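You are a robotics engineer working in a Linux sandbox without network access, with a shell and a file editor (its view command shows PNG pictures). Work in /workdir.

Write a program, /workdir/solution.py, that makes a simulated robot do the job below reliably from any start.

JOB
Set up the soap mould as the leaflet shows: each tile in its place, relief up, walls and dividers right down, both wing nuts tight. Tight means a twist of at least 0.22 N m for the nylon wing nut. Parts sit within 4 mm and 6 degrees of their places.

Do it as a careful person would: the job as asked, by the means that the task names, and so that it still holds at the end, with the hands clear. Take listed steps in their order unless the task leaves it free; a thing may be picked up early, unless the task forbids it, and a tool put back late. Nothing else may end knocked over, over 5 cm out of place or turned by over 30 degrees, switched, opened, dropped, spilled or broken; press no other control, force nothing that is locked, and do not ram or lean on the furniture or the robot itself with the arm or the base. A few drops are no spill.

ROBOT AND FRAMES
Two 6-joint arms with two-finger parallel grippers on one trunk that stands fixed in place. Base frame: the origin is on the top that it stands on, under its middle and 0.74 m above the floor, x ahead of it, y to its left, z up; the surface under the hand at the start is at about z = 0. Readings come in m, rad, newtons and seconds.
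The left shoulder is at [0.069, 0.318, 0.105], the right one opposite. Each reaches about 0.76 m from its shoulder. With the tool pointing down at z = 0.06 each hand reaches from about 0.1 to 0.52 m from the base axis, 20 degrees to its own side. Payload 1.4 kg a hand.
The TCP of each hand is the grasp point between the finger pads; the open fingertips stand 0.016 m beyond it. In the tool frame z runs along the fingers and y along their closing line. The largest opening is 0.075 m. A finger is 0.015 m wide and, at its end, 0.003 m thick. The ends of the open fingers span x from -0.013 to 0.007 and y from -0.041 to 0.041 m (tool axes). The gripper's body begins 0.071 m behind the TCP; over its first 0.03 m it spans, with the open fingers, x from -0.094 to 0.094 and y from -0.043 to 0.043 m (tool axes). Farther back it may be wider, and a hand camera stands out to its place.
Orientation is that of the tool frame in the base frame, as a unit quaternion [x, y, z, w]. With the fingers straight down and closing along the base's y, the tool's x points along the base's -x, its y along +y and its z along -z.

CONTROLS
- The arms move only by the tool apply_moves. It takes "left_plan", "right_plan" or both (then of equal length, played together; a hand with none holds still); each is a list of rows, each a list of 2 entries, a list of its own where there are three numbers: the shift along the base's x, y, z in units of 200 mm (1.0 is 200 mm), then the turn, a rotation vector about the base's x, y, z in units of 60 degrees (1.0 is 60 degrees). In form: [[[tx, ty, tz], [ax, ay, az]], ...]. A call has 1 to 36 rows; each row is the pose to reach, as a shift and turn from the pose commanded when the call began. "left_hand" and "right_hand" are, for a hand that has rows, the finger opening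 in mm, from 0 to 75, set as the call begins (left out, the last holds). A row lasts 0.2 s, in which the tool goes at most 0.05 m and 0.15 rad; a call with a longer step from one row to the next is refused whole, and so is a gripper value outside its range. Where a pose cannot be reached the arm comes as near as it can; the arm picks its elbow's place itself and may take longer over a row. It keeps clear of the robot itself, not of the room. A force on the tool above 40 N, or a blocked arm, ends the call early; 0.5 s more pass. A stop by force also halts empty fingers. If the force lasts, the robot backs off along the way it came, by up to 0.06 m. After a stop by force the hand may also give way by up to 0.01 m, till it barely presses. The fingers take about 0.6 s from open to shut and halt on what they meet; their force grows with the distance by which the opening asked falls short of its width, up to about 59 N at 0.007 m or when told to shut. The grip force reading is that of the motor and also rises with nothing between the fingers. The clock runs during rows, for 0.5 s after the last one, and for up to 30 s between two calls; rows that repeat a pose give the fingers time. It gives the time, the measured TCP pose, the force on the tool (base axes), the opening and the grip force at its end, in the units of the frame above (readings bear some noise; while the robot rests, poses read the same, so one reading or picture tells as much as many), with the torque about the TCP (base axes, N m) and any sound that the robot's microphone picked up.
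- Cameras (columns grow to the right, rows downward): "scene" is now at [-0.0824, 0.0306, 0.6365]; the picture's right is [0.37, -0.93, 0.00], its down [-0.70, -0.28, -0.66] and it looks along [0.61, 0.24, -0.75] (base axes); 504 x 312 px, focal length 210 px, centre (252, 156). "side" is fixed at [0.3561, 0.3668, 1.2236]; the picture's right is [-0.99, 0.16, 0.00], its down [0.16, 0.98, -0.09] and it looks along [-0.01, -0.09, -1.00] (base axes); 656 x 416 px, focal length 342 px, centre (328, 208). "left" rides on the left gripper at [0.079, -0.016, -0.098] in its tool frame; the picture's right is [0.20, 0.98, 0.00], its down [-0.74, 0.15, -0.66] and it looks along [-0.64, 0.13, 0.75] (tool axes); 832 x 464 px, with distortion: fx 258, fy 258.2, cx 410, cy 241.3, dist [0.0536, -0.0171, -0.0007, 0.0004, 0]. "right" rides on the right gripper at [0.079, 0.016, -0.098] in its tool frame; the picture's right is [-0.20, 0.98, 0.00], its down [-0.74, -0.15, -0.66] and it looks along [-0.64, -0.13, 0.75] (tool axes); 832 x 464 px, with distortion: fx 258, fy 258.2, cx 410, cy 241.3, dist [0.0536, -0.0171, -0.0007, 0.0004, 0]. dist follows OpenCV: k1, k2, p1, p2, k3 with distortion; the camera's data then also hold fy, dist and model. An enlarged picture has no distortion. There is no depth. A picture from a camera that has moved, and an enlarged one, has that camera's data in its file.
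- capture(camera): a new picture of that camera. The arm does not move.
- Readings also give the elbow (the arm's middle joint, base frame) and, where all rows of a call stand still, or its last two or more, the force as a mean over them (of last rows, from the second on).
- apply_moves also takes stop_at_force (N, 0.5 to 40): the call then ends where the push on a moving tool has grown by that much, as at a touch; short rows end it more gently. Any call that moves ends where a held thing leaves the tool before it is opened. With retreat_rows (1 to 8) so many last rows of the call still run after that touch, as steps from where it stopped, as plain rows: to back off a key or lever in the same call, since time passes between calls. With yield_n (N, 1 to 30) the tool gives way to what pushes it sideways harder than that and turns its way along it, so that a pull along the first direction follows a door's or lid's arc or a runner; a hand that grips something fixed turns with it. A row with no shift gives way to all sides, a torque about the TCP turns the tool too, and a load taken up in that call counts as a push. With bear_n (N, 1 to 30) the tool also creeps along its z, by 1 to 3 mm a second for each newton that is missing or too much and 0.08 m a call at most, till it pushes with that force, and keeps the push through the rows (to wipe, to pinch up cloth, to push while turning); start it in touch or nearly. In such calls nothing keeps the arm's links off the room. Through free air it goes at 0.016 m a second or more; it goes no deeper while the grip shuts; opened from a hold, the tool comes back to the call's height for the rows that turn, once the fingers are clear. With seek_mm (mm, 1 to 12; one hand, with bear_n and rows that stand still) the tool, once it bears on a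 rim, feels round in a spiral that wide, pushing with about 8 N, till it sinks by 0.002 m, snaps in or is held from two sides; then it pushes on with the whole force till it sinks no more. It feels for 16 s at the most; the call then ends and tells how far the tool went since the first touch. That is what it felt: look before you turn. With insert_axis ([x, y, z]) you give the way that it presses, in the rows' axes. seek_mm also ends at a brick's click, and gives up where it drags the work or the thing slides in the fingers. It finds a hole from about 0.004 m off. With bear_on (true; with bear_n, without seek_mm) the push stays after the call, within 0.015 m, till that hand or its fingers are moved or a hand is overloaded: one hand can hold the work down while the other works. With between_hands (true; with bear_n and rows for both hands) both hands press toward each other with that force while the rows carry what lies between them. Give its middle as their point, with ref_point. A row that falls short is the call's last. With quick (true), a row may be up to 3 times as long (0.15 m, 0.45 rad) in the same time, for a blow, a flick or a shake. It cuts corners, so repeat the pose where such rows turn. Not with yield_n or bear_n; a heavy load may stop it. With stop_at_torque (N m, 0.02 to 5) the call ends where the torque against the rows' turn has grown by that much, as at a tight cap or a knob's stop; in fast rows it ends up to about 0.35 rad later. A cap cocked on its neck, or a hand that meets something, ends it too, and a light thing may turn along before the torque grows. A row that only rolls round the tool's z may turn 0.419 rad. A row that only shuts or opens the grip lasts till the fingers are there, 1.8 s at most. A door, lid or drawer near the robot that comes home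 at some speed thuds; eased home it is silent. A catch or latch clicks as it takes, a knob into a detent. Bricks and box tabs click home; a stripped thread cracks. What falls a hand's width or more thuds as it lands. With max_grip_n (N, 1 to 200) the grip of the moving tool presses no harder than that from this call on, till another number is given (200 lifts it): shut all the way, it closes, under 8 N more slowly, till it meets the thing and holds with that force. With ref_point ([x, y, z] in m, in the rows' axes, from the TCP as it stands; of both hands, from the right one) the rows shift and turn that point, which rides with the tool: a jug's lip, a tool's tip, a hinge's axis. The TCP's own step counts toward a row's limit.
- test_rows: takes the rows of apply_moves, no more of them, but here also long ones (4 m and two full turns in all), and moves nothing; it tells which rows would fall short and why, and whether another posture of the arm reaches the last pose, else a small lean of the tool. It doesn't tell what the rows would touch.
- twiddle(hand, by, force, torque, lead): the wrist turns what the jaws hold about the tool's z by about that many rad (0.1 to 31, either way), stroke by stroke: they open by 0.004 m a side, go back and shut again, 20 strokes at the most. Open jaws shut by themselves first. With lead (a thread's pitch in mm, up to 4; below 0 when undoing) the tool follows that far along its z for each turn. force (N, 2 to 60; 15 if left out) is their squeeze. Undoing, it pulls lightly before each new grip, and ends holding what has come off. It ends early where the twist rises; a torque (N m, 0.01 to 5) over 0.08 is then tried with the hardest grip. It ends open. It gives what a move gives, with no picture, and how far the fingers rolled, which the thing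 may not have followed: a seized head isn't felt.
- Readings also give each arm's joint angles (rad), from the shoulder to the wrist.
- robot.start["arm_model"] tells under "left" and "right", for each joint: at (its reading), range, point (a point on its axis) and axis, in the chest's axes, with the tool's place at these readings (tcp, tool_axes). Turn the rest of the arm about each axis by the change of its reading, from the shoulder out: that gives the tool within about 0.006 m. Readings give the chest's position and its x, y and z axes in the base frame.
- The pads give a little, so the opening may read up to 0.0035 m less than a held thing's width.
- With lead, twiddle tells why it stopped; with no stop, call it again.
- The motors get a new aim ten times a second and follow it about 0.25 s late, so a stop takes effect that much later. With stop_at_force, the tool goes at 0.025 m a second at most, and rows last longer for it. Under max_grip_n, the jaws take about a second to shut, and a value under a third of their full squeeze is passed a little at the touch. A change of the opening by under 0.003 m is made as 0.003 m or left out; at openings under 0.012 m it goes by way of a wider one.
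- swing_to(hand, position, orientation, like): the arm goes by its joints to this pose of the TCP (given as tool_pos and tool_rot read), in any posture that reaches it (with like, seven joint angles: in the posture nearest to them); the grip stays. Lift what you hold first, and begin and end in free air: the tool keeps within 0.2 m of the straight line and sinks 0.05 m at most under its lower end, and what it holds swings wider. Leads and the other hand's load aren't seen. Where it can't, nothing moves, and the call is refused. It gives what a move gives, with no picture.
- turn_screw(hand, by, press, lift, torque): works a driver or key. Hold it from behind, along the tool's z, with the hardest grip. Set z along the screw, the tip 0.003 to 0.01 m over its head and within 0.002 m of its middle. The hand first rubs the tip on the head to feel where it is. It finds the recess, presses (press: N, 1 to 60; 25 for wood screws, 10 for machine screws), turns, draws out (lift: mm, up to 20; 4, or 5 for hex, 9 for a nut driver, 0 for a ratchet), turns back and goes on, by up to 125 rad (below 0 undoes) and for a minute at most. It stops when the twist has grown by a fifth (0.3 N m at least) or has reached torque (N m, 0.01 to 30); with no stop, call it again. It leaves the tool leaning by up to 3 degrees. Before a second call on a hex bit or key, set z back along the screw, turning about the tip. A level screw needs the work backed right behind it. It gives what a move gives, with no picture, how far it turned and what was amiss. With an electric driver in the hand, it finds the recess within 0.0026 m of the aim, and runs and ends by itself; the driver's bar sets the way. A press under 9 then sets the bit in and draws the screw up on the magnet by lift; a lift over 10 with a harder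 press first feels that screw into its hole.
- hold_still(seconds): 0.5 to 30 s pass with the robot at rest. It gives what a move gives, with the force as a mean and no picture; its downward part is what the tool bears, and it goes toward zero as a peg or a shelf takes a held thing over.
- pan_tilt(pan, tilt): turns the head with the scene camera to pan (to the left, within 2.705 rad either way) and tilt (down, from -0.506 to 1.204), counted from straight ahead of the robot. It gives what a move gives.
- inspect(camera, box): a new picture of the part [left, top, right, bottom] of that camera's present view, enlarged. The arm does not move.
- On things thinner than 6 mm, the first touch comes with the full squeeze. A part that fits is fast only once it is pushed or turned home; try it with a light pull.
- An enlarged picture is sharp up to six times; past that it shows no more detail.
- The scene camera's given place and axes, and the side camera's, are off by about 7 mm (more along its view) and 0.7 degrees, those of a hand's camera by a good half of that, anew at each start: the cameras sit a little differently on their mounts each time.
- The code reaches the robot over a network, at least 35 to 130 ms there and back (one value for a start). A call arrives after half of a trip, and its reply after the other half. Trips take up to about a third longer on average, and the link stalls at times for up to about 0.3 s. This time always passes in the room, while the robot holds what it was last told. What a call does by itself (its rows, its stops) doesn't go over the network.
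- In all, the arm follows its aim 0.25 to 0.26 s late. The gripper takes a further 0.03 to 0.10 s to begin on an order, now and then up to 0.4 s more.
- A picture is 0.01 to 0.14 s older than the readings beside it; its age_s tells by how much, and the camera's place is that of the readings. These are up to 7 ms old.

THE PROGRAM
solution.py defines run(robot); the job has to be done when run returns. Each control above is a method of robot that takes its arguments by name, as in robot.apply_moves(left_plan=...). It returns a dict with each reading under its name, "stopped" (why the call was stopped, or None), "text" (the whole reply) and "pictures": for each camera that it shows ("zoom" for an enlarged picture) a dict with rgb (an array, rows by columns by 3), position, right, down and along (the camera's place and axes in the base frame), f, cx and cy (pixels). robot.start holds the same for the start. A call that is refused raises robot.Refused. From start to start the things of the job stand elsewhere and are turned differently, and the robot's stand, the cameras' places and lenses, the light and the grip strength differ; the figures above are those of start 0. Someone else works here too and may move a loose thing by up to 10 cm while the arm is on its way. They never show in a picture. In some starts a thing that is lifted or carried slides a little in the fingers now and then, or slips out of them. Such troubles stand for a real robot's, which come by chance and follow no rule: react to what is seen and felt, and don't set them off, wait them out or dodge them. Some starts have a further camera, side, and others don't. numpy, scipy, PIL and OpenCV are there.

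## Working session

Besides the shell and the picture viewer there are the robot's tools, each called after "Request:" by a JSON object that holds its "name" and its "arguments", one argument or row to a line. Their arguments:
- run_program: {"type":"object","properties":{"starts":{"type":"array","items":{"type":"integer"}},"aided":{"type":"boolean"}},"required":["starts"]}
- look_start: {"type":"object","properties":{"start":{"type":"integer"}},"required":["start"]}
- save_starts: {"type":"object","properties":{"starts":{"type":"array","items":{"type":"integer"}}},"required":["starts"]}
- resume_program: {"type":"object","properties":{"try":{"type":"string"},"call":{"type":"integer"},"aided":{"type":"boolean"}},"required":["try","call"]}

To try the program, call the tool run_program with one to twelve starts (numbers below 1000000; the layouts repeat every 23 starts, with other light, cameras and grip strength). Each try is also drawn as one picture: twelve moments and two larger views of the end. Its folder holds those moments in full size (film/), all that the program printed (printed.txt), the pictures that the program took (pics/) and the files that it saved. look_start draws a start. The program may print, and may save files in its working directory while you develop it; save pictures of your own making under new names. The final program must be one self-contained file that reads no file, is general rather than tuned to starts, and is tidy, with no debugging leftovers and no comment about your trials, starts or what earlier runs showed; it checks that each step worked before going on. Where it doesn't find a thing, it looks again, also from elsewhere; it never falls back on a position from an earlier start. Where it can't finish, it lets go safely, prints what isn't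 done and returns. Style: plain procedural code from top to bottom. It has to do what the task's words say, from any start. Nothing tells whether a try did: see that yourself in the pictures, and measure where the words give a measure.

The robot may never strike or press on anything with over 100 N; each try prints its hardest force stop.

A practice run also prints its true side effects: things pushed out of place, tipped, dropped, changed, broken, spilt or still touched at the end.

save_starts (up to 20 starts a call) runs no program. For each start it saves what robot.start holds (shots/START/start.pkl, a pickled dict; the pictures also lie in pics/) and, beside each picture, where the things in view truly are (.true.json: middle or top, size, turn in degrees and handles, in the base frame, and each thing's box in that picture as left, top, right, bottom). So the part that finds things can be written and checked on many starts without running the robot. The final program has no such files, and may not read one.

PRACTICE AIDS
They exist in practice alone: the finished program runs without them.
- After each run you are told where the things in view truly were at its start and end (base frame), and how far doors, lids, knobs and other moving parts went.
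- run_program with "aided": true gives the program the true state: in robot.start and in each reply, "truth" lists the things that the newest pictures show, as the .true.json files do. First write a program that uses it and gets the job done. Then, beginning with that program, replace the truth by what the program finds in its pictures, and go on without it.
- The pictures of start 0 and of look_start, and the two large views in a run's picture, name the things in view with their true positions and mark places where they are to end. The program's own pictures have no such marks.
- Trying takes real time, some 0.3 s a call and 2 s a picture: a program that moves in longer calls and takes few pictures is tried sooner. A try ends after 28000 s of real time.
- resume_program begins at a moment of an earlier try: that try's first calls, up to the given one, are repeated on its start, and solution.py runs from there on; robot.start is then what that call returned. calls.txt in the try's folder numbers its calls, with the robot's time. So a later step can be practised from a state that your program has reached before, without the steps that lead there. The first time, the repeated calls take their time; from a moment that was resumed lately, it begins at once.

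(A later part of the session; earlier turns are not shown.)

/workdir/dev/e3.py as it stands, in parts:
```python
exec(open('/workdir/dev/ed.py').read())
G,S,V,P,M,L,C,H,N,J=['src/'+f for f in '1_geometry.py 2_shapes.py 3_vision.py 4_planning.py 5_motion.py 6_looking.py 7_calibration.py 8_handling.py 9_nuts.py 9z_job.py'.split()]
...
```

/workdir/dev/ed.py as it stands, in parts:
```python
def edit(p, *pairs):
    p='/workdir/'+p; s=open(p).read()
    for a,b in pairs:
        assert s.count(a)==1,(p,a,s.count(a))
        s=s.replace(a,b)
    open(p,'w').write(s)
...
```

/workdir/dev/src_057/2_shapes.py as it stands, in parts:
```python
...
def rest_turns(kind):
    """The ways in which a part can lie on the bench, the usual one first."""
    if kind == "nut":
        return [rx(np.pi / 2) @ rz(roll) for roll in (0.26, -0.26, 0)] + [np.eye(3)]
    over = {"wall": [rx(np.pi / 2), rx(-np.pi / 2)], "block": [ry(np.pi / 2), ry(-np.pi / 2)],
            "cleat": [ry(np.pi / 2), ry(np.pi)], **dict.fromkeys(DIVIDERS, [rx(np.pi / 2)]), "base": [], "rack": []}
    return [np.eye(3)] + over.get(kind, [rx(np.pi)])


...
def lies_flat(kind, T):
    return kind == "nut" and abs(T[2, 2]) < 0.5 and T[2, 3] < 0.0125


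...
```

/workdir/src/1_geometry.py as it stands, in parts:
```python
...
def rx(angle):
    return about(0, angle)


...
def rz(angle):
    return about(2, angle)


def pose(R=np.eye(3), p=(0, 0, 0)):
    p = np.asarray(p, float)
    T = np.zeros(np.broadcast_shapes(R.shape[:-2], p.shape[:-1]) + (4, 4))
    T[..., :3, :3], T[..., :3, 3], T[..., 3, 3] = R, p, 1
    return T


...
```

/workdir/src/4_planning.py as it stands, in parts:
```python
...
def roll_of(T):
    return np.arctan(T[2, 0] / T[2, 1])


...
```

View /workdir/dev/a.png

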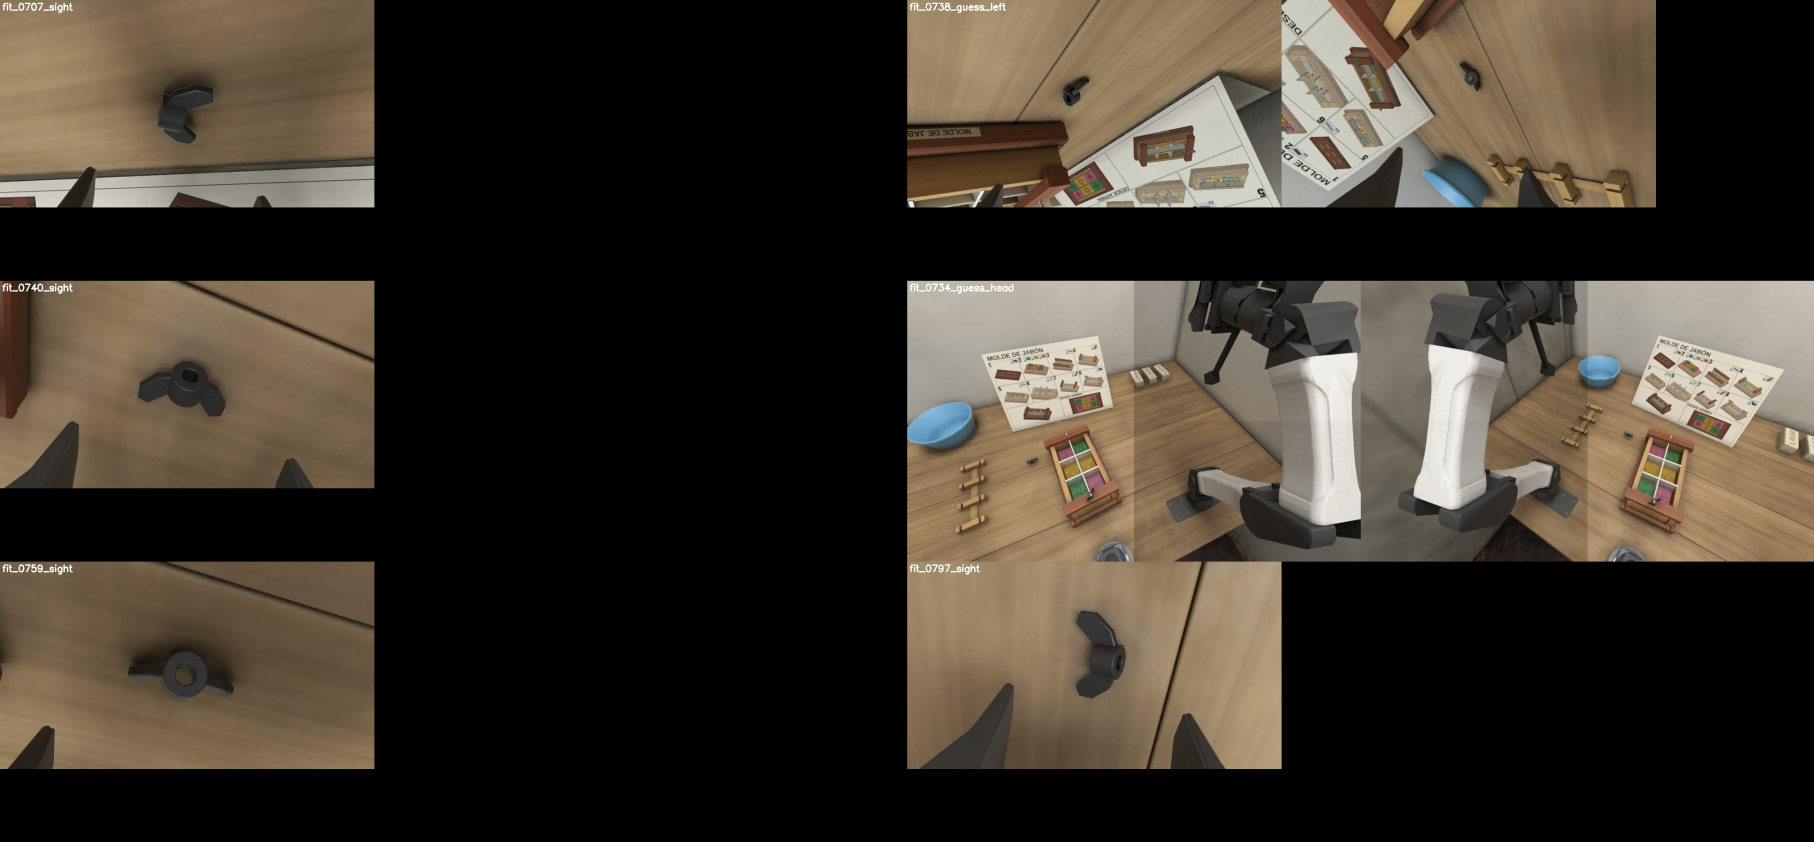

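```bash
cd /workdir; cat src/6_looking.py; grep -n 'lies_flat\|rest_turns\|roll_of\|as_gripped' src/*.py | cut -c1-170
```

```text
# ---------------------------------------------------------------- looking

def turn_head(job, pan, tilt):
    pan, tilt = float(pan), float(min(tilt, 1.2))
    if np.abs(np.subtract(job["now"]["head pan, tilt"], (pan, tilt))).max() > 0.02:
        note(job, job["robot"].pan_tilt(pan=pan, tilt=tilt))


def head_camera(job):
    """Roughly where the head's camera is, reckoned from where it was at the start."""
    (pan, tilt), pivot = job["now"]["head pan, tilt"], np.array([-0.16, 0, 0])
    position = pivot + rz(pan - job["first pan"]) @ (job["lens"]["head"]["position"] - pivot)
    return pose(rz(pan - np.pi / 2) @ rx(-np.pi / 2 - tilt), position)


def enlarged(job, camera, box):
    reply = job["robot"].inspect(camera="scene" if camera == "head" else camera, box=[int(b) for b in box])
    return reply["pictures"]["zoom"]


def view_of(job, camera, picture):
    view = make_view(picture, camera, job["mount"][camera])
    view.update(source=camera, reading=view["reported"] if camera == "head" else joints(job, camera))
    if camera == "head":
        job["head"] = job["stand"]["head"] @ view["reported"]
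    return view


def pixels(job, camera, points):
    """Where points show in a camera's whole picture, as shares of its width and height."""
    lens = job["lens"][camera]
    seen = apply(inv(head_camera(job) if camera == "head" else tool(job, camera) @ job["mount"][camera]), points)
    uv = [lens["cx"], lens["cy"]] + lens["f"] * seen[:, :2] / np.maximum(seen[:, 2:], 0.01)
    return uv / lens["rgb"].shape[1::-1]


def face(job, points):
    if (np.abs(pixels(job, "head", points) - 0.5) > 0.45).any():
        x, y, z = points.mean(0)
        turn_head(job, np.arctan2(y, x + 0.16), np.arctan2(0.63 - z, np.hypot(x + 0.16, y) - 0.08))


def look(job, camera, points):
    """A picture from the head or a hand, enlarged so that the points fill it."""
    uv, size = np.clip(pixels(job, camera, points), 0, 1), job["lens"][camera]["rgb"].shape[1::-1]
    half = np.clip(np.ptp(uv, axis=0).max() * 1.08 + 0.03, 1 / 6, 1) / 2
    centre = np.clip((uv.min(0) + uv.max(0)) / 2, half, 1 - half)
    return view_of(job, camera, enlarged(job, camera, np.r_[(centre - half) * size, (centre + half) * size]))


def outline(job, name, T=None, margin=0.0):
    box = SHAPES[job["kind"][name]]["box"] + np.outer([-1, 1], [margin, margin, margin])
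    return apply(job["poses"][name] if T is None else T, corners_of(box))


def link_masks(job, arm):
    foot = job["stand"]["head"] @ pose(p=arm_foot(arm))
    frames = job["stand"][arm] @ links(arm, joints(job, arm) + job["joint_error"][arm])
    return [("bench", mask, T) for mask, T in zip([FOOT_MASK, LINK_MASK, LINK_MASK, WRIST_MASK], [foot, *frames])]


def bench_scene(job):
    return [(name, SHAPES[job["kind"][name]], np.eye(4)) for name in job["poses"]]


def scene_now(job):
    """All that may show in a picture, as (body, shape, pose on the body), and the bodies' poses."""
    poses = dict(job["poses"], bench=np.eye(4), head=job["head"], **{arm: tool(job, arm) for arm in ARMS})
    if job["held"]:
        poses[job["held"]["name"]] = poses[job["held"]["arm"]] @ job["held"]["in_hand"]
    scene = bench_scene(job)
    for arm in ARMS:
        scene += [(arm, FINGER_MASKS[k], shift(0, k * opening(job, arm) / 2, 0)) for k in (-1, 1)]
        scene += [(arm, HAND_MASK, np.eye(4))] + link_masks(job, arm)
    return scene, poses


def kept(job, view):
    """Makes a view independent of the robot's later moves: it gets a body of its own, and the arms as they stood."""
    scene, poses = scene_now(job)
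    old, new = view["body"], f"{view['body']} at {job['now']['time']} {view['centre']}"
    robot = [(new, solid, local) if name == old else ("bench", solid, poses[name] @ local)
             for name, solid, local in scene[len(bench_scene(job)):]]
    return dict(view, body=new, pose=poses[old], **{"only here": robot})


def poses_with(job, views):
    return dict(job["poses"], bench=np.eye(4), **{view["body"]: view["pose"] for view in views})


def belief(job, name, poses):
    """What is known of a body's pose before a picture is fitted."""
    T, kind, held = poses[name], job["kind"].get(name), job["held"]
    if name in ARMS or name == "head":
        return prior(name, None, T, *((1.5, 0.3) if name in ARMS else (0.8, 0.1)))
    if held and held["name"] == name:
        slide, in_hand = 0.3 if held["checked"] else 3, inv(poses[held["arm"]]) @ T
        if kind == "nut":
            return prior(name, held["arm"], in_hand, (0.3, slide, slide), (5, 1.5, 12), in_hand @ shift(0, 0, 0.015))
        return prior(name, held["arm"], in_hand, (slide, 0.3, slide), (0.4, 4, 0.4), shift(-0.004, 0, 0.002))
    if name in job["placed"]:
        seat, on_base = job["placed"][name], inv(poses["base"]) @ T
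        swung = rz(heading(on_base))
        if kind == "nut":
            return prior(name, "base", pose(swung, np.r_[seat[:2, 3], on_base[2, 3]]), (0.3, 0.3, 3), (2, 2, 10))
        if kind == "cleat":
            return prior(name, "base", pose(swung, seat[:3, 3]), (0.3, 0.3, 0.5), (0.5, 0.3, 5))
        slack = (0.3, 0.3, 0.5) if kind == "block" else (0.5, 0.6, 0.5)
        return prior(name, "base", nearest_alike(kind, seat, on_base), slack, (0.5, 0.3, 1))
    flat, gap = levelled(kind, T)
    if lies_flat(kind, T):
        return prior(name, None, flat, (8, 8, 0.3), (2, 10, 10), pose(rz(heading(T)), flat[:3, 3]))
    if gap < 0.0025:
        return prior(name, None, flat, (8, 8, 0.2), (0.15, 0.15, 5))
    return prior(name, None, T, (8, 8, 1.5), (3, 3, 5))


def shows(job, result, name):
    """How well a part's edges were found. A glossy nut never shows all of them, nor does a cleat."""
    return min(result["share"][name] / {"nut": 0.75, "cleat": 0.88}.get(job["kind"][name], 1), 1)


def mould(job):
    return ["base"] + list(job["placed"])


def adopt(job, result, names, arm=None):
    """Takes fitted poses over, and with them where the arm's hand truly is."""
    job["poses"].update({name: result["poses"][name] for name in names})
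    if arm:
        seen = joints_for(job, arm, result["poses"][arm])[0]
        job["joint_error"][arm] = job["joint_error"][arm] + seen - joints(job, arm)
    if job["held"] and job["held"]["name"] in names:
        job["held"]["in_hand"] = inv(result["poses"][job["held"]["arm"]]) @ result["poses"][job["held"]["name"]]


def probe(view, scene, poses, name, spots):
    """The colours at rows of spots (mm) on a part, for the rows that are wholly in view."""
    camera = poses[view["body"]] @ view["mount"]
    points = apply(inv(camera) @ poses[name], spots.reshape(-1, 3) / 1000)
    uv = project(view, points)
    placed = [(body, solid, poses[body] @ local) for body, solid, local in scene + view.get("only here", [])]
    depth = cast(camera[:3, 3], rays_of(view, camera, uv), placed)[0]
    shown = (depth > points[:, 2] - 0.001) & (uv > 0).all(1) & (uv < view["size"]).all(1)
    return opponent(sample(view["rgb"], uv)).reshape(spots.shape)[shown.reshape(spots.shape[:2]).all(1)]


def flanked(spots, beside):
    """Each spot (mm) in a row with a point to either side of it."""
    return np.array(spots)[:, None] + np.array([[0], [-1], [1]]) * np.array(beside)[..., None, :]


# Spots in a part's grooves, slots or recess, which look different from what lies beside them.
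GROOVE_PROBES = [(y, z) for y in (-5.5, -3.8) for z in (0, 50)] * 2 + [(-7, z) for z in (12, 20, 30, 38)]
QUADRANTS = np.array([(i, k, 0) for i in (-1, 1) for k in (-1, 1)])
MARKS = {"wall": flanked([(x, y, z) for x in (-GROOVE_X, GROOVE_X) for y, z in GROOVE_PROBES], [8, 0, 0]),
         "block": flanked([(y - 8, 0, z) for y, z in GROOVE_PROBES], [0, 8, 0]),
         "long divider": flanked([(x, y, z) for x in (-GROOVE_X, GROOVE_X)
                                  for y in (-2, 2) for z in (30, 35, 40, 45)], [8, 0, 0]),
         "short divider": flanked([(0, y, z) for y in (-2, 2) for z in (5, 10, 15, 20)], [8, 0, 0]),
         **dict.fromkeys(TILES, flanked(QUADRANTS * [20.3, 8.3, 0], QUADRANTS * [5.5, -5.5, 0]))}


def marks_seen(view, scene, poses, name, kind):
    """How plainly a part's marks show where its pose puts them."""
    colour = probe(view, scene, poses, name, MARKS[kind])
    return (np.minimum(norm(colour[:, :1] - colour[:, 1:]).min(1), 0.4) - 0.12).sum()


def right_way_round(views, scene, poses, name, kind):
    """The part's pose, flipped if its marks are on the other side. A divider that stands is taken to be upright."""
    options = [poses[name], poses[name] @ flipped(kind)]
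    if kind not in MARKS:
        return options[0]
    seen = [sum(marks_seen(view, scene, dict(poses, **{name: T}), name, kind) for view in views) for T in options]
    return options[np.argmax([marks + 0.8 * (kind in DIVIDERS and T[2, 2] > 0.9) for marks, T in zip(seen, options)])]


# ---------------------------------------------------------------- finding things on the bench

# How each material differs from the bench in the picture (see opponent): lit from above, and in the shade.
TINTS = {"table": [(0, 0, 0), (-0.45, 0, 0.02)], "red": [(-0.15, 0.52, -0.07), (-0.8, 0.68, 0.19)],
         "pine": [(0.23, 0.04, 0.19), (-0.45, 0.21, 0.33)], "white": [(0.56, -0.43, -0.42), (0, -0.3, -0.31)],
         "pink": [(0.35, 0.87, -1.0), (-0.39, 1.0, -0.85)], "yellow": [(0.19, 0.03, 1.64), (-0.57, 0.19, 1.85)],
         "green": [(-0.02, -2.0, 0.53), (-0.74, -1.6, 0.68)], "black": [(-0.9, -0.38, -0.5), (-1.4, -0.25, -0.3)],
         "room": [(0.2, -1.9, -1.0), (-0.5, -1.5, -0.9)]}
VANTAGES = [(None, -0.4), (None, 0.55), ("left", 0.85), ("right", -0.75)]
RACK_TOP, RACK_SLOTS = 0.005, {"long divider": [(0, -0.024)], "short divider": [(-0.07, 0.024), (0.07, 0.024)]}
Q_ASIDE = np.array([0.75, 0.35, 1.0, 0.9, np.pi / 2, 0.0])


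def camera_of(view):
    return view["pose"] @ view["mount"]


def silhouettes(job, view, scene, material=None):
    mask, poses = np.zeros(view["rgb"].shape[:2], np.uint8), poses_with(job, [view])
    for name, solid, local in scene:
        for box, m in zip(solid["boxes"], solid["material"]):
            points = apply(inv(camera_of(view)) @ poses[name] @ local, corners_of(box))
            if material in (None, m) and points[:, 2].max() > 0.05:
                points[:, 2] = np.maximum(points[:, 2], 0.03)
                cv2.fillConvexPoly(mask, cv2.convexHull(np.round(project(view, points)).astype(np.int32)), 1)
    return cv2.dilate(mask, np.ones((3, 3))) > 0


def with_materials(job, view):
    """Adds to a view the material that each pixel shows, judged against the bench's colour and nearby brightness."""
    if view["source"] not in job["bench colour"]:
        xy = cells(*(((0.12, -0.4), (0.52, 0.3)) if view["source"] == "head" else BENCH), 0.01)
        xy = xy[free_of_clutter(job["clutter"], xy) > 0.02]
        uv = project(view, apply(inv(camera_of(view)), np.c_[xy, np.zeros(len(xy))]))
        hidden = sample(silhouettes(job, view, bench_scene(job) + view["only here"]).astype(np.float32), uv) > 0
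        shown = ((uv > 0) & (uv < view["size"])).all(1) & ~hidden
        job["bench colour"][view["source"]] = np.median(sample(view["rgb"], uv[shown]), 0)
    colour = opponent(view["rgb"] * ALBEDO[0] / job["bench colour"][view["source"]]) - opponent(ALBEDO[0])
    tints, weights, light = np.float32(list(TINTS.values())), np.float32([0.25, 1, 1]), 0
    centres = tints.reshape(-1, 3) * weights
    for _ in range(2):
        colour[..., 0] -= light
        nearest = ((centres ** 2).sum(1) - 2 * (colour * weights) @ centres.T).argmin(2) // 2
        bench = np.float32(nearest == 0)
        light = cv2.blur(colour[..., 0] * bench, (101, 101)) / (cv2.blur(bench, (101, 101)) + 0.02)
    view.update(material=np.uint8([MATERIALS.index(m) for m in TINTS])[nearest],
                lit=colour[..., 0] > tints[..., 0].mean(1)[nearest])
    return view


def wide_view(job, vantage):
    """The head's whole picture at twice its size, with one arm held aside or both at rest."""
    aside, pan = vantage
    for arm in ARMS:
        if arm != aside:
            rest(job, arm)
    if aside:
        travel(job, aside, Q_ASIDE)
    turn_head(job, pan, 0.85)
    h, w = np.array(job["lens"]["head"]["rgb"].shape[:2]) // 2
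    quarters = [[enlarged(job, "head", (x, y, x + w, y + h)) for x in (0, w)] for y in (0, h)]
    rgb = np.vstack([np.hstack([quarter["rgb"] for quarter in row]) for row in quarters])
    return with_materials(job, kept(job, view_of(job, "head", dict(quarters[0][0], rgb=rgb))))


def cells(low, high, size):
    return np.stack(np.meshgrid(*[np.arange(a, b, size) for a, b in zip(low, high)], indexing="ij"), -1)


def from_above(xy, placed):
    """The height and the material of what lies over each cell."""
    depth, material, _ = cast(np.array([0, 0, 8.0]), np.c_[xy.reshape(-1, 2) / 8, -np.ones(xy.size // 2)], placed)
    return (8 - depth).reshape(xy.shape[:2]), material.reshape(xy.shape[:2])


def template(kind, T):
    """Points on a part's upper side, points inside it and points just around it, as it lies at T."""
    solid = SHAPES[kind]
    low, high = apply(T, solid["points"]).min(0) - 0.008, apply(T, solid["points"]).max(0) + 0.008
    xy = cells(low[:2], high[:2], 0.0013)
    height, material = from_above(xy, [(kind, solid, T)])
    hit, own = (height > 0).astype(np.uint8), material == solid["material"][0]
    top = np.c_[xy[own], height[own]]
    around = xy[cv2.dilate(hit, np.ones((11, 11))) > cv2.dilate(hit, np.ones((5, 5)))]
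    top, around = (points[np.linspace(0, len(points) - 1, 47).astype(int)] for points in (top, around))
    inside = top[::2] * [1, 1, 0.6 if kind != "nut" else 1]
    return top, inside, np.c_[around, np.full(len(around), np.median(top[:, 2]))]


def candidates(job, view, kind, R):
    """Likely poses of a part that is turned by R, on the bench or in the rack, judged by the materials in a view."""
    rng = np.random.default_rng(0)
    scene, camera, m = bench_scene(job), camera_of(view), SHAPES[kind]["material"][0]
    robot = silhouettes(job, view, view["only here"])
    own = (view["material"] == m) & ~silhouettes(job, view, scene, m) & ~(robot & (MATERIALS[m] in ("white", "black")))
    lit = own & (view["lit"] | (kind == "nut"))
    doubt = 0.35 * (robot | silhouettes(job, view, scene))
    around = lit if kind != "nut" else (view["material"] != MATERIALS.index("table")) & (doubt == 0) | own
    maps = np.dstack([np.maximum(lit, doubt), np.maximum(own, doubt), around]).astype(np.float32)
    T = shift(0, 0, RACK_TOP * (kind in DIVIDERS and R[2, 2] == 1)) @ resting(kind, R)
    groups = template(kind, T)
    points, group = np.vstack(groups), np.repeat([0, 1, 2], [len(g) for g in groups])
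    weights = np.array([0.6, 0.4, -0.8])[group] / np.bincount(group)[group]
    rays = rays_of(view, camera, np.argwhere(lit)[:, ::-1])
    xy = camera[:2, 3] + rays[:, :2] * (np.median(groups[0][:, 2]) - camera[2, 3]) / np.minimum(rays[:, 2:], -0.01)
    xy = xy[(xy > BENCH[0]).all(1) & (xy < BENCH[1]).all(1) & (free_of_clutter(job["clutter"], xy) > 0)]
    if not len(xy):
        return []
    radius = norm(points[:, :2]).max()
    spacing = 0.012 if kind == "base" else 0.005
    xy = rng.permutation(xy[np.unique(np.round(xy / spacing), axis=0, return_index=True)[1]])[:1500]
    yaws = np.arange(0, 2 * np.pi if kind == "nut" else np.pi, min(0.012 / radius, 0.3))
    d = np.c_[np.repeat(xy, len(yaws), 0), np.tile(yaws, len(xy))]

    def scores(d, blur):
        c, s = np.cos(d[:, 2:]), np.sin(d[:, 2:])
        x, y, z = points.T
        world = np.stack(np.broadcast_arrays(d[:, :1] + c * x - s * y, d[:, 1:2] + s * x + c * y, z), -1)
        uv = project(view, (np.float32(world) - np.float32(camera[:3, 3])) @ np.float32(camera[:3, :3]))
        values = sample(cv2.GaussianBlur(maps, (0, 0), blur), uv)[:, np.arange(len(points)), group]
        return np.where(((uv > 0) & (uv < view["size"])).all(2), values, 0.3) @ weights

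    def distinct(d, score, count):
        keep = []
        for k in np.argsort(-score)[:3000]:
            gaps = np.abs(d[keep] - d[k]) if keep else np.ones((1, 3))
            swung = radius * np.abs(np.sin(gaps[:, 2] / (1 + (kind == "nut"))))
            if (norm(gaps[:, :2]) + swung).min() > 0.006 + 0.12 * radius:
                keep.append(k)
                if len(keep) == count:
                    break
        return d[keep], score[keep]

    d, score = distinct(d, np.concatenate([scores(part, 1.5) for part in np.array_split(d, len(d) // 15000 + 1)]), 30)
    for size in (0.005, 0.003, 0.002, 0.001):
        trials = d[:, None] + np.r_[np.zeros((1, 3)), rng.normal(size=(60, 3))] * [size, size, size / radius]
        score = scores(trials.reshape(-1, 3), 0.8).reshape(len(d), -1)
        d, score = trials[np.arange(len(d)), score.argmax(1)], score.max(1)
    return [(value, pose(rz(yaw), (x, y, 0)) @ T) for (x, y, yaw), value in zip(*distinct(d, score, 4))]


def rack_slots(job, kind):
    """The free places in the rack for a part."""
    slots = [job["poses"]["rack"] @ shift(x, y, RACK_TOP)
             for x, y in RACK_SLOTS.get(kind, []) if "rack" in job["poses"]]
    return [T for T in slots if all(norm(T[:3, 3] - other[:3, 3]) > 0.02 for other in job["poses"].values())]


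def rule_out(job, kind, T):
    job["in vain"].append((kind, apply(T, middle(kind)), job["setbacks"]))


def ruled_out(job, kind, T):
    """Whether a part of this kind has lately been sought in vain at that place."""
    return any(kind == other and norm(apply(T, middle(kind)) - place) < 0.025 and job["setbacks"] < when + 3
               for other, place, when in job["in vain"])


def spot(job, views, name, turns):
    """Looks for a part in views of the head. Gives how well the best pose fits (0 to 1) and that pose."""
    kind = job["kind"][name]
    found = [(score, T, view) for view in views for R in turns
             for score, T in candidates(job, view, kind, R) if not ruled_out(job, kind, T)]
    found = [(0.85, T, view) for T in rack_slots(job, kind) for view in views] + sorted(found, key=lambda f: -f[0])[:5]
    best = 0, None
    for score, T, view in found:
        if score < max(0.25, 2 * best[0] - 0.95):
            continue
        scene, poses = bench_scene(job) + [(name, SHAPES[kind], np.eye(4))], dict(poses_with(job, [view]), **{name: T})
        poses = search([view], scene, poses, [name], {name}, (2.5, 2.5, 0),
                       (0, 0, 0.15 / norm(np.ptp(SHAPES[kind]["box"], axis=0)) * 1.5))
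        result = fit([view], scene, poses, [belief(job, name, poses)], {name}, (4, 3), 3.0)
        merit = (score + shows(job, result, name)) / 2
        if merit > best[0]:
            best = merit, right_way_round([view], scene, result["poses"], name, kind)
    return best


def foreign_cells(job, views):
    """The bench's cells, those that show something which is not part of the job, and those that show bare."""
    xy = cells(*BENCH, CELL)
    foreign, bare = np.zeros((2,) + xy.shape[:2], bool)
    for view in views:
        known = silhouettes(job, view, bench_scene(job) + view["only here"])
        odd = np.isin(view["material"], [MATERIALS.index(m) for m in ("white", "black", "room")])
        uv = project(view, apply(inv(camera_of(view)), np.dstack([xy, np.zeros(xy.shape[:2])])))
        inside = ((uv > 0) & (uv < view["size"] - 1)).all(2) & (sample(known.astype(np.float32), uv) == 0)
        foreign |= inside & (sample(odd.astype(np.float32), uv) > 0.5)
        bare |= inside & (sample((view["material"] == 0).astype(np.float32), uv) > 0.5)
    return xy, foreign & ~bare & ((xy[..., 0] > 0.48) | (np.abs(xy[..., 1]) > 0.42)), bare


def map_clutter(job, views, tall_area):
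    """Maps the signed distance to the bench's edges and the tall things on it. Boxes in the walls and the low things.

    A thing counts as tall if it hides more of the bench than tall_area, or reaches beyond the map's sides."""
    xy, foreign, bare = foreign_cells(job, views)
    back = xy[..., 0] > xy[bare.sum(1) > 12, 0, 0].max() - 0.02
    patches = cv2.morphologyEx(np.uint8(foreign & ~back), cv2.MORPH_OPEN, np.ones((3, 3)))
    count, labels = cv2.connectedComponents(patches)
    tall, job["low things"] = foreign & back, []
    for patch in (labels == k for k in range(1, count)):
        if patch.sum() * CELL ** 2 > tall_area or patch[:, [0, -1]].any():
            tall |= patch
        elif patch.sum() * CELL ** 2 > 0.0025:
            (x, y), (length, width), angle = cv2.minAreaRect(np.float32(xy[patch]))
            half = [length / 2 - 0.002, width / 2 - 0.002, 0.04]
            job["low things"].append(block_at(pose(rz(np.radians(angle)), (x, y, 0)), np.outer([-1, 1], half)))
    labels = cv2.connectedComponents(1 - cv2.morphologyEx(np.uint8(tall), cv2.MORPH_CLOSE, np.ones((9, 9))))[1]
    free = (labels == labels[40, 180]).astype(np.uint8)
    sides = xy[(free == 0) & (xy[..., 0] > 0.12) & (xy[..., 0] < 0.48), 1]
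    right, left = sides[sides < -0.4].max(initial=BENCH[0, 1]), sides[sides > 0.4].min(initial=BENCH[1, 1])
    job["walls"] = [block_at(pose(), [[-1, low, 0], [1, high, 1]]) for low, high in ((-2, right), (left, 2))]
    inside, outside = (cv2.distanceTransform(mask, cv2.DIST_L2, 5) for mask in (free, 1 - free))
    job["clutter"] = CELL * (inside - outside).clip(-250, 250)


SURE, LIKELY = 0.78, 0.65


def survey(job, names, views):
    """Finds the named parts anew. Adds to the views, from one side after another, till all of them show well."""
    merits = dict.fromkeys(names, 0)
    for name in names:
        job["poses"].pop(name, None)
    for count, usual, enough in ((2, True, SURE), (4, True, SURE), (4, False, LIKELY)):
        wanted = [name for name in names if merits[name] < enough]
        if wanted:
            views += [wide_view(job, vantage) for vantage in VANTAGES[len(views):count]]
        for name in wanted:
            turns, usual_turns = rest_turns(job["kind"][name]), 4 if job["kind"][name] == "nut" else 1
            best = job["poses"].pop(name, None)
            merit, T = spot(job, views, name, turns[:usual_turns] if usual else turns[usual_turns:])
            if merit > max(merits[name], 0.5):
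                merits[name], best = merit, T
            if best is not None:
                job["poses"][name] = best
    return merits
src/2_shapes.py:154:def rest_turns(kind):
src/2_shapes.py:165:    ups = np.array([(R @ turn[:3, :3])[2] for R in rest_turns(kind) for turn in alike(kind)])
src/2_shapes.py:172:def lies_flat(kind, T):
src/4_planning.py:253:def roll_of(T):
src/4_planning.py:257:def as_gripped(kind, T):
src/4_planning.py:259:    if not lies_flat(kind, T):
src/4_planning.py:261:    return pose(T[:3, :3] @ rz(-0.7 * roll_of(T)), np.r_[T[:2, 3], 0.0075 + 0.007 * abs(roll_of(T))])
src/4_planning.py:268:    tools = as_gripped(kind, T) @ table["tool"]
src/4_planning.py:362:    tools, over_bench = np.array([as_gripped(kind, T) for T in poses])[:, None] @ GRASPS[kind]["tool"][k], {}
src/4_planning.py:456:    around, on_part, best = obstacles(job), inv(as_gripped(kind, T)) @ tools, {"cost": np.inf}
src/4_planning.py:476:    choices += [[(R @ turn[:3, :3],) * 2 for turn in alike(kind)] for R in rest_turns(kind)]
src/4_planning.py:478:        tools = np.array([as_gripped(kind, goal) for goal in held]) @ grasp["tool"]
src/6_looking.py:112:    if lies_flat(kind, T):
src/6_looking.py:410:            turns, usual_turns = rest_turns(job["kind"][name]), 4 if job["kind"][name] == "nut" else 1
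src/8_handling.py:13:    frame, roll = pose(rz(heading(before[name])), before[name][:3, 3]), 12 if lies_flat(kind, before[name]) else 0.3
src/8_handling.py:38:    target = as_gripped(kind, T) @ grasp["tool"]
src/8_handling.py:39:    low = lies_flat(kind, T) or outline(job, name)[:, 2].max() < 0.008
src/8_handling.py:67:    target = as_gripped(kind, planned) @ grasp["tool"]
```

```bash
cd /workdir; cat src/5_motion.py; dev/tr.sh 065_start161 200 110 170
```

```text
# ---------------------------------------------------------------- moving

OUT_OF_REACH = "out of reach"


class Setback(Exception):
    """A step did not work; the message says what was seen or felt."""


def note(job, reply):
    job["now"].update(reply)
    return reply


def read_pose(job, arm):
    return pose(Rotation.from_quat(job["now"][arm + "_tool_rot"]).as_matrix(), job["now"][arm + "_tool_pos"])


def joints(job, arm):
    return inverse(arm, read_pose(job, arm))[0]


def tool(job, arm):
    return tool_for(job, arm, joints(job, arm))


def opening(job, arm):
    return job["now"][arm + "_opening"]


def aim(job, arm):
    """Where the tool was last told to go."""
    return tool_for(job, arm, job["command"][arm])


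def rows_between(arm, a, b):
    """Joint angles that lead from a to b in steps that a row can take."""
    d = offset(forward(arm, b), forward(arm, a))
    steps = np.linspace(a, b, int(max(norm(d[:3]) / 0.044, norm(d[3:]) / 0.135, np.abs(b - a).max() / 0.3)) + 2)
    return [b] if len(steps) == 2 else [q for pair in zip(steps, steps[1:]) for q in rows_between(arm, *pair)]


def play(job, arm, path, jaws=None, **options):
    """Sends the arm through a list of joint angles, a row each. Gives the reason if it was stopped or fell short."""
    path = [job["command"][arm]] + [np.clip(q, Q_LOW + 0.005, Q_HIGH - 0.005) for q in path]
    rows = path[:1] + [q for pair in zip(path, path[1:]) for q in rows_between(arm, *pair)]
    if jaws is not None:
        options[arm + "_hand"] = float(np.clip(jaws * 1000, 0, 75))
    for first in range(0, len(rows) - 1, 36):
        poses = forward(arm, rows[first:first + 37])
        plan = [(offset(T, poses[0]) / np.repeat([0.2, np.pi / 3], 3)).reshape(2, 3).tolist() for T in poses[1:]]
        stopped = note(job, job["robot"].apply_moves(**{arm + "_plan": plan}, **options))["stopped"]
        if OUT_OF_REACH in job["now"]["text"] and np.abs(joints(job, arm) - rows[first + len(plan)]).max() > 0.12:
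            stopped = stopped or OUT_OF_REACH
        job["command"][arm] = joints(job, arm) if stopped else rows[first + len(plan)]
        if stopped or OUT_OF_REACH in job["now"]["text"]:
            job["adrift"].add(arm)
        held = job["held"]
        if held and held["arm"] == arm:
            job["poses"][held["name"]] = tool(job, arm) @ held["in_hand"]
            if opening(job, arm) < held["least_opening"]:
                job["held"] = None
                job["doubted"].add(held["name"])
                raise Setback(f"the {job['kind'][held['name']]} slipped out of the fingers")
        if stopped:
            return stopped
    return None


def line(start, end, step):
    d = offset(end, start)
    n = int(max(norm(d[:3]), 0.2 * norm(d[3:])) / step - 1e-6) + 1
    return [nudged(start, d * k / n) for k in range(1, n + 1)]


def glide(job, arm, targets, step=0.015, **options):
    """Moves the tool along straight lines through the targets."""
    corners = [aim(job, arm)] + list(targets)
    poses = [T for a, b in zip(corners, corners[1:]) for T in line(a, b, step)]
    return play(job, arm, joints_for(job, arm, np.array(poses))[0], **options)


def set_jaws(job, arm, width, force=200):
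    play(job, arm, [job["command"][arm]], jaws=width, max_grip_n=force)


def lag(job, arm):
    """How far the aim lies beyond the tool, which weight and friction hold back."""
    limit = np.repeat([0.016, 0.08], 3)
    return np.clip(offset(aim(job, arm), tool(job, arm)), -limit, limit)


def reach(job, arm, target, **options):
    return glide(job, arm, [nudged(target, lag(job, arm))], **options)


def move_by(job, arm, x=0.0, y=0.0, z=0.0, **options):
    return glide(job, arm, [shift(x, y, z) @ aim(job, arm)], **options)


def line_up(job, arm, target, points, within, way=(0, 0, -1), trim=None):
    """Comes at the target along way, again and again, till the points that ride with the tool land within so much."""
    trim, way, forces = lag(job, arm) if trim is None else trim, np.array(way, float), []
    for n in range(9):
        near = nudged(target, trim)
        stopped = glide(job, arm, [pose(p=-0.009 * way) @ near, near], step=0.006)
        forces.append(np.array(job["now"][arm + "_force"]))
        if stopped or norm(forces[-1] - forces[0]) > 10 or (n and norm(trim[:3]) > 0.022):
            raise Setback(f"the {arm} hand meets something while lining up")
        error = offset(target, tool(job, arm))
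        misses = error[:3] + np.cross(error[3:], points - target[:3, 3])
        if norm(np.cross(misses, way)).max() < within * (1 + 0.12 * n) and abs(error[:3] @ way) < 0.003:
            break
        trim = trim + error * (0.8 if n < 2 else 0.5)
    job["hanging"] = {"force": job["now"][arm + "_force"][2], "lag": lag(job, arm)}


def bearing_force(job, arm):
    """How much harder the tool is pushed up than when it last hung free."""
    return job["now"][arm + "_force"][2] - job["hanging"]["force"]


def lower(job, arm, target, press=4.0):
    """Lowers the tool to the target, pressing lightly where it hangs back. Gives how far above it ends."""
    for n in range(6):
        error = offset(target, tool(job, arm))
        if n and (error[2] > -0.001 or bearing_force(job, arm) > press or lag(job, arm)[2] < -0.0155):
            break
        down = max(error[2] - 0.0005, -0.004) if n else error[2]
        deeper = nudged(aim(job, arm), np.r_[error[:2] / 2, down, error[3:] / 2])
        if glide(job, arm, [deeper], step=0.005, stop_at_force=20):
            break
    return tool(job, arm)[2, 3] - target[2, 3]


def ease_off(job, arm, lean=(0, 0, 0)):
    """Takes the load off the tool, but for a light push the way of lean."""
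    glide(job, arm, [shift(0, 0, 0.001) @ pose(p=lean) @ tool(job, arm)])


def holds(job, arm):
    return job["held"] is not None and job["held"]["arm"] == arm


def travel(job, arm, q, jaws=None):
    """Takes the arm to the joint angles q, clear of all things. An idle other arm is put to rest first."""
    other, held = other_arm(arm), job["held"]
    if not holds(job, other) and np.abs(q - Q_REST).max() > 0.01:
        rest(job, other)
    job["out"].add(arm)
    job["joint_error"][arm] = job["calibration"][arm]
    balls, around = hand_balls(arm, opening(job, arm)), obstacles(job, [held["name"]] if holds(job, arm) else [])
    if holds(job, arm):
        balls = np.vstack([balls, part_balls(job["kind"][held["name"]], held["in_hand"])])
    if other in job["out"]:
        around["blocks"] = (around["blocks"] + hand_blocks(tool(job, other), opening(job, other))
                            + link_blocks(job, other, joints(job, other)))
    path, room = route(job, arm, job["command"][arm], q, balls, around)
    tools = tool_for(job, arm, path)
    turn = np.abs(np.diff(path, axis=0)).max(1)
    gone = np.maximum(norm(np.diff(tools[:, :3, 3], axis=0)), 0.3 * turn) / np.clip(room[1:], 0.012, 0.036)
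    time = np.r_[0, np.cumsum(gone + 1e-6)]
    rows = np.array([np.interp(np.linspace(0, time[-1], int(time[-1]) + 2)[1:], time, angles) for angles in path.T]).T
    stopped = play(job, arm, list(rows) + [q], jaws=jaws)
    if stopped:
        raise Setback(f"the {arm} arm was stopped on its way: {stopped}")
    if arm in job["adrift"] and room[-1] > 0.008:
        T, like = forward(arm, q), np.insert(q, 2, 0).tolist()
        position, orientation = T[:3, 3].tolist(), Rotation.from_matrix(T[:3, :3]).as_quat().tolist()
        try:
            note(job, job["robot"].swing_to(hand=arm, position=position, orientation=orientation, like=like))
            job["adrift"].discard(arm)
        except job["robot"].Refused:
            pass


def travel_to(job, arm, T, jaws=None):
    job["joint_error"][arm] = job["calibration"][arm]
    travel(job, arm, np.clip(joints_for(job, arm, T)[0], Q_LOW + 0.01, Q_HIGH - 0.01), jaws)


def rest(job, arm):
    if arm in job["out"]:
        travel(job, arm, Q_REST)
        job["out"].discard(arm)

203 lower [0.2 0.4 1. 0.2 -0.1 -0.1] z 18.1 F[-1 0 4] lag[1 -2 -11]
205 set_jaws right 75.0 -> 74.9 0.0 at [165.6 80.4 18.7] F[0 0 0] lag[0 0 0]
206 ==== next_move t=415 real=388 placed=4 656MB
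206 plan_move sun 2 left g2 seat cost 2.3 [343 242 17]
209 marks left sun 2 1 [0.0, -0.15]
209 fit sight x1 left | sun 2 0.97/206 [0.1 0. 0. 0. 0. 0.2]
211 line_up [-0.3 -1. 0.1 -0.1 0. -0.2] F[-1 0 1] lag[-1 2 -5]
212 reach [-0.8 0.4 -0.5 0.1 0.2 -0.2] F[0 0 1] lag[0 1 -4] q[11.3 1.9 20.4 9.5 15.3 -4.9]
213 set_jaws left 0.0 -> 46.0 58.7 at [174.6 79.3 18.9] F[0 0 3] lag[0 1 -4]
218 loc x1 left | sun 2 0.97/220 [-0.4 -0.2 -0.2 0.2 -0.2 0. ]
218 misfit sun [1.8 27.9] [-1.2 -0.3 27.8 0.2 0.1 -1. ]
220 line_up [-0.2 0.4 0.1 0.2 -0.1 0.1] F[0 0 0] lag[0 0 -4]
222 lower [0.7 0.3 1.6 0. -0.1 0.1] z 36.5 F[0 0 6] lag[-1 0 -7]
222 misfit sun [0.8 -0.3] [-0.2 0.7 -0.4 0.1 0. 0.1]
224 set_jaws left 50.0 -> 50.3 0.0 at [345.4 241.9 36.9] F[-1 0 1] lag[-1 0 1]
227 loc x1 left | sun 2 0.92/279 [0.6 -0.2 -0.2 0. -0.1 0. ]
227 misfit sun [0.6 -0.1] [0.6 -0.2 -0.2 0. -0.1 0. ]
227 ==== next_move t=454 real=412 placed=5 656MB
227 plan_move None
227 !!!! no way is found to take the next part
227 ==== take_stock t=454 real=414 placed=5 656MB
240 fit find_group x1 head | sun 2 0.88/112 [0.5 -0.4 0.4 0. 0. 0.2]
240 find_group base 0.8870936540820427
240 out_of_place []
240 out_of_place []
253 survey 4 views flower 2:0.00None
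253 marks head flower 2 0 [0.32, 0.0]
253 best_guess flower 2 head 1 0.96 [702 -59 0] up[0. 0. 100.] yaw 94 0s
253 fit guess_head x4 
257 marks right flower 2 1 [0.0, -0.8]
257 marks right flower 2 1 [0.0, -0.77]
257 marks right flower 2 1 [0.0, -0.84]
257 marks right flower 2 1 [0.0, -0.76]
257 marks right flower 2 1 [0.0, -0.78]
257 marks right flower 2 1 [0.0, -0.77]
257 marks right flower 2 1 [0.0, -0.79]
257 marks right flower 2 1 [0.0, -0.77]
257 marks right flower 2 1 [0.0, -0.77]
257 marks right flower 2 1 [0.0, -0.77]
257 marks right flower 2 1 [0.0, -0.42]
257 marks right flower 2 1 [0.0, -0.63]
257 marks right flower 2 1 [0.0, -0.44]
257 marks right flower 2 1 [0.0, -0.6]
257 best_guess flower 2 right 7 0.71 [702 -59 0] up[0. 0. 100.] yaw 94 2s
257 fit guess_right x16 
257 out_of_place []
257 misfit flower [423. -18.5] [-248.5 -341.6 -18.6 -0.1 0.2 0.8]
257 ==== next_move t=496 real=443 placed=5 656MB
257 plan_move flower 2 right gNone rough cost 3.6 [384 -160 0]
259 marks right flower 2 1 [0.0, -0.39]
259 fit sight x1 right | flower 2 0.88/256 [-0.5 0. 0. 0. -0.1 -0.2]
265 line_up SETBACK the right hand meets something while lining up
265 !!!! the right hand meets something while lining up
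265 ==== take_stock t=515 real=452 placed=5 656MB
278 fit find_group x1 head | sun 2 0.88/112 [0.4 -0.4 0.4 0. 0. 0.2]
278 find_group base 0.8954180166914029
278 out_of_place []
278 out_of_place []
291 survey 4 views flower 2:0.00None
291 marks head flower 2 0 [0.25, 0.0]
291 best_guess flower 2 head 1 0.96 [702 -59 0] up[0. 0. 100.] yaw 94 0s
291 fit guess_head x4 
295 marks right flower 2 1 [0.0, -0.8]
295 marks right flower 2 1 [0.0, -0.81]
295 marks right flower 2 1 [0.0, -0.81]
295 marks right flower 2 1 [0.0, -0.82]
295 marks right flower 2 1 [0.0, -0.8]
295 marks right flower 2 1 [0.0, -0.82]
295 marks right flower 2 1 [0.0, -0.74]
295 marks right flower 2 1 [0.0, -0.82]
295 marks right flower 2 1 [0.0, -0.09]
295 marks right flower 2 1 [0.0, -0.17]
295 marks right flower 2 1 [0.0, -0.58]
295 marks right flower 2 1 [0.0, -0.18]
295 marks right flower 2 1 [0.0, -0.71]
295 marks right flower 2 -1 [0.25, 0.0]
295 best_guess flower 2 right 7 0.75 [701 -59 0] up[-2. 0. 100.] yaw 93 1s
295 fit guess_right x16 
295 out_of_place []
295 misfit flower [422.3 -17.7] [-249. -341.1 -18.5 -0.2 1.3 0. ]
295 ==== next_move t=553 real=480 placed=5 656MB
295 plan_move flower 2 right gNone rough cost 3.7 [384 -160 0]
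297 marks right flower 2 1 [0.0, -0.38]
297 fit sight x1 right | flower 2 0.75/277 [-0.3 0.2 0. 0. -0.1 0.9]
298 line_up [0.9 -0.2 0. -0.5 -0.4 -0.5] F[-3 -2 0] lag[-2 1 -12]
299 reach [2.2 0.9 4.5 -0.1 -0.9 0. ] F[-5 -1 1] lag[-5 0 -17] q[3.3 10.4 8.8 3.3 15.1 -0.9]
300 reach [1.9 1.1 4.3 0.1 -0.6 0.3] F[2 0 2] lag[-6 -1 -20] q[3.2 10.4 8.7 3.4 15. -0.9]
301 reach [1.2 2.1 4.1 0. -0.5 0.2] F[2 2 2] lag[-8 -3 -20] q[3.3 10.4 8.7 3.4 15. -0.9]
302 reach [0.3 -0.1 3.3 0. 0.1 0.3] F[-3 -1 1] lag[-8 -3 -19] q[3.2 10.4 8.6 3.6 15. -0.9]
303 reach [0.2 0.4 3.4 0. 0.1 0.2] F[0 1 2] lag[-8 -4 -19] q[3.2 10.4 8.6 3.6 15. -0.9]
304 set_jaws right 0.0 -> 0.0 29.0 at [674.7 -69.9 21.9] F[0 -1 1] lag[-5 -2 -16]
304 !!!! the fingers shut to 0.0 mm on the flower
304 ==== take_stock t=571 real=488 placed=5 656MB
317 fit find_group x1 head | sun 2 0.86/113 [0.4 -0.4 0.4 -0.1 0. 0.3]
317 find_group base 0.8917681669589763
317 out_of_place []
317 out_of_place []
317 survey 2 views flower 2:0.93[715 -27 0]
317 marks head flower 2 0 [0.0, -0.17]
317 best_guess flower 2 head 5 0.98 [715 -26 0] up[0. 0. 100.] yaw 96 1s
317 fit guess_head x13 
321 marks right flower 2 1 [0.0, -0.78]
321 marks right flower 2 1 [0.0, -0.75]
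321 marks right flower 2 1 [0.0, -0.81]
321 marks right flower 2 1 [0.0, -0.76]
321 marks right flower 2 -1 [0.14, 0.0]
321 marks right flower 2 1 [0.0, -0.53]
321 marks right flower 2 1 [0.0, -0.79]
321 marks right flower 2 1 [0.0, -0.79]
321 marks right flower 2 1 [0.0, -0.84]
```

```bash
cd /workdir; python3 - <<'E'
exec(open('/workdir/dev/ed.py').read())
edit('src/2_shapes.py',
("""        return [rx(np.pi / 2) @ rz(roll) for roll in (0.26, -0.26, 0)] + [np.eye(3)]
""","""        return [rx(np.pi / 2) @ rz(roll) for roll in (0.26, -0.26, 0)] + [np.eye(3), rx(np.pi / 2 + 0.51)]
"""),
("""    return kind == "nut" and abs(T[2, 2]) < 0.5 and T[2, 3] < 0.0125
""","""    \"\"\"Whether it is a nut that lies on the bench, on its hub and one wing tip or both.\"\"\"
    return kind == "nut" and -0.65 < T[2, 2] < 0.5 and T[2, 3] < 0.014
"""))
edit('src/4_planning.py',
("""    return pose(T[:3, :3] @ rz(-0.7 * roll_of(T)), np.r_[T[:2, 3], 0.0075 + 0.007 * abs(roll_of(T))])
""","""    height = 0.0075 + 0.007 * abs(roll_of(T)) - 0.0155 * T[2, 2]
    return pose(T[:3, :3] @ rz(-0.7 * roll_of(T)), np.r_[T[:2, 3], height])
"""))
E
R=runs/065_start161; ls $R/fit_02[5-9]* $R/fit_03*; python3 dev/m.py 2 0.8 $R/fit_0259_sight.jpg $R/fit_0297_sight.jpg; cp dev/a.png dev/b.png; python3 dev/m.py 1 0.8 $R/fit_0257_guess_right.jpg  $R/fit_0253_guess_head.jpg; grep -l . runs/*_start{0,23,69,115,138}/trace.txt; for r in runs/*_start{69,115,138}; do echo $r; grep -n 'rough\|!!!!' $r/trace.txt | head; done; cat dev/lib.py
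```

```text
runs/065_start161/fit_0253_guess_head.jpg
runs/065_start161/fit_0257_guess_right.jpg
runs/065_start161/fit_0259_sight.jpg
runs/065_start161/fit_0278_find_group.jpg
runs/065_start161/fit_0291_guess_head.jpg
runs/065_start161/fit_0295_guess_right.jpg
runs/065_start161/fit_0297_sight.jpg
runs/065_start161/fit_0317_find_group.jpg
runs/065_start161/fit_0317_guess_head.jpg
runs/065_start161/fit_0321_guess_right.jpg
runs/065_start161/fit_0332_find_group.jpg
runs/065_start161/fit_0345_guess_head.jpg
runs/065_start161/fit_0349_guess_right.jpg
runs/065_start161/fit_0360_find_group.jpg
runs/065_start161/fit_0373_guess_head.jpg
runs/065_start161/fit_0377_guess_right.jpg
runs/065_start161/fit_0388_find_group.jpg
runs/044_start69/trace.txt
runs/054_start115/trace.txt
runs/064_start138/trace.txt
runs/044_start69
132:220 plan_move flower 2 right gNone rough cost 3.8 [315 -80 0]
420:675 !!!! the cleat does not go in
597:1001 !!!! the nut does not go in
650:1102 !!!! the nut does not go in
658:1114 plan_move nut 2 left g54 rough cost 4.1 [185 522 7]
678:1143 !!!! the fingers do not get around the nut
739:1267 !!!! the nut does not go in
792:1383 !!!! the nut does not go in
800:1395 plan_move nut 2 left g42 rough cost 4.1 [184 563 7]
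820:1437 !!!! the fingers do not get around the nut
runs/054_start115
174:218 plan_move flower 2 right gNone rough cost 3.6 [385 -160 0]
302:394 !!!! the right hand meets something while lining up
553:767 !!!! the fingers shut to 10.5 mm on the nut
runs/064_start138
171:215 plan_move flower 2 right gNone rough cost 3.6 [385 -160 0]
import pickle,time,json,sys,glob,os
from PIL import Image
for f in sorted(glob.glob('/workdir/src/[0-9]*.py')): exec(compile(open(f).read(),f,'exec'))
np.set_printoptions(precision=2,suppress=True,linewidth=200)
NAME={'mould base':'base','side wall':'wall','end block':'block','long divider':'long divider','short divider':'short divider','clamp cleat':'cleat','sun tile':'sun','leaf tile':'leaf','flower tile':'flower'}
LAY=json.load(open('/workdir/dev/layouts.json'))
def truth_of(s): return [(NAME[t['name']],pose(rz(np.radians(t['yaw'])),t['centre'][:2]+[t['foot_top_z'][0]])) for t in LAY[str(s%23)]]
def sheet(ims,cols,out='/workdir/dev/a.png',scale=1):
    h=max(i.shape[0] for i in ims);w=max(i.shape[1] for i in ims)
    M=np.zeros((h*((len(ims)+cols-1)//cols),w*cols,3),np.uint8)
    for k,i in enumerate(ims): M[(k//cols)*h:,(k%cols)*w:][:i.shape[0],:i.shape[1]]=i
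    Image.fromarray(cv2.resize(M,None,fx=scale,fy=scale,interpolation=cv2.INTER_AREA)).save(out)
def diff(A,B): d=offset(A,B); return np.r_[d[:3]*1e3,np.degrees(d[3:])]
def stitched(q): return dict(q[0],rgb=np.vstack([np.hstack([q[0]['rgb'],q[1]['rgb']]),np.hstack([q[2]['rgb'],q[3]['rgb']])]))

def load(path, robot=None):
    job = pickle.load(open(path, 'rb')); job['robot'] = robot; job.setdefault('doubted', set()); job.setdefault('tight', set()); job.setdefault('in vain', []); job.setdefault('squared', []); job.setdefault('low things', [])
    seats = [s for step in STEPS for _, s in step]
    job['placed'] = {n: seats[i] for n, i in job['placed'].items()}
    if 'racks' in job:
        L = [T for k, T in job['racks'] if k == 'long divider'][0]; Sh = [T for k, T in job.pop('racks') if k != 'long divider'][0]
        job['kind']['rack'] = 'rack'; job['poses']['rack'] = pose(rz(heading(L)), apply(L, (0, 0.024 * np.sign((inv(L) @ Sh)[1, 3]), 0)) * [1, 1, 0])
        job.update({'failed': {}, 'setbacks': 0, 'last seen': {}, 'bench colour': {'head': job['bench colour']}, 'doubted': set()})
    return job

def pic(run,n):
    calls=[int(l.split()[0]) for l in open(f'/workdir/runs/{run}/calls.txt') if 'inspect' in l]
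    files=sorted(glob.glob(f'/workdir/runs/{run}/pics/*_zoom.json'),key=lambda f:int(os.path.basename(f).split('_')[0]))
    f=files[calls.index(n)-len(calls)]; j=json.load(open(f)); j['rgb']=np.array(Image.open(f[:-4]+'png').convert('RGB')); return jgrep: runs/*_start0/trace.txt: No such file or directory
grep: runs/*_start23/trace.txt: No such file or directory
```

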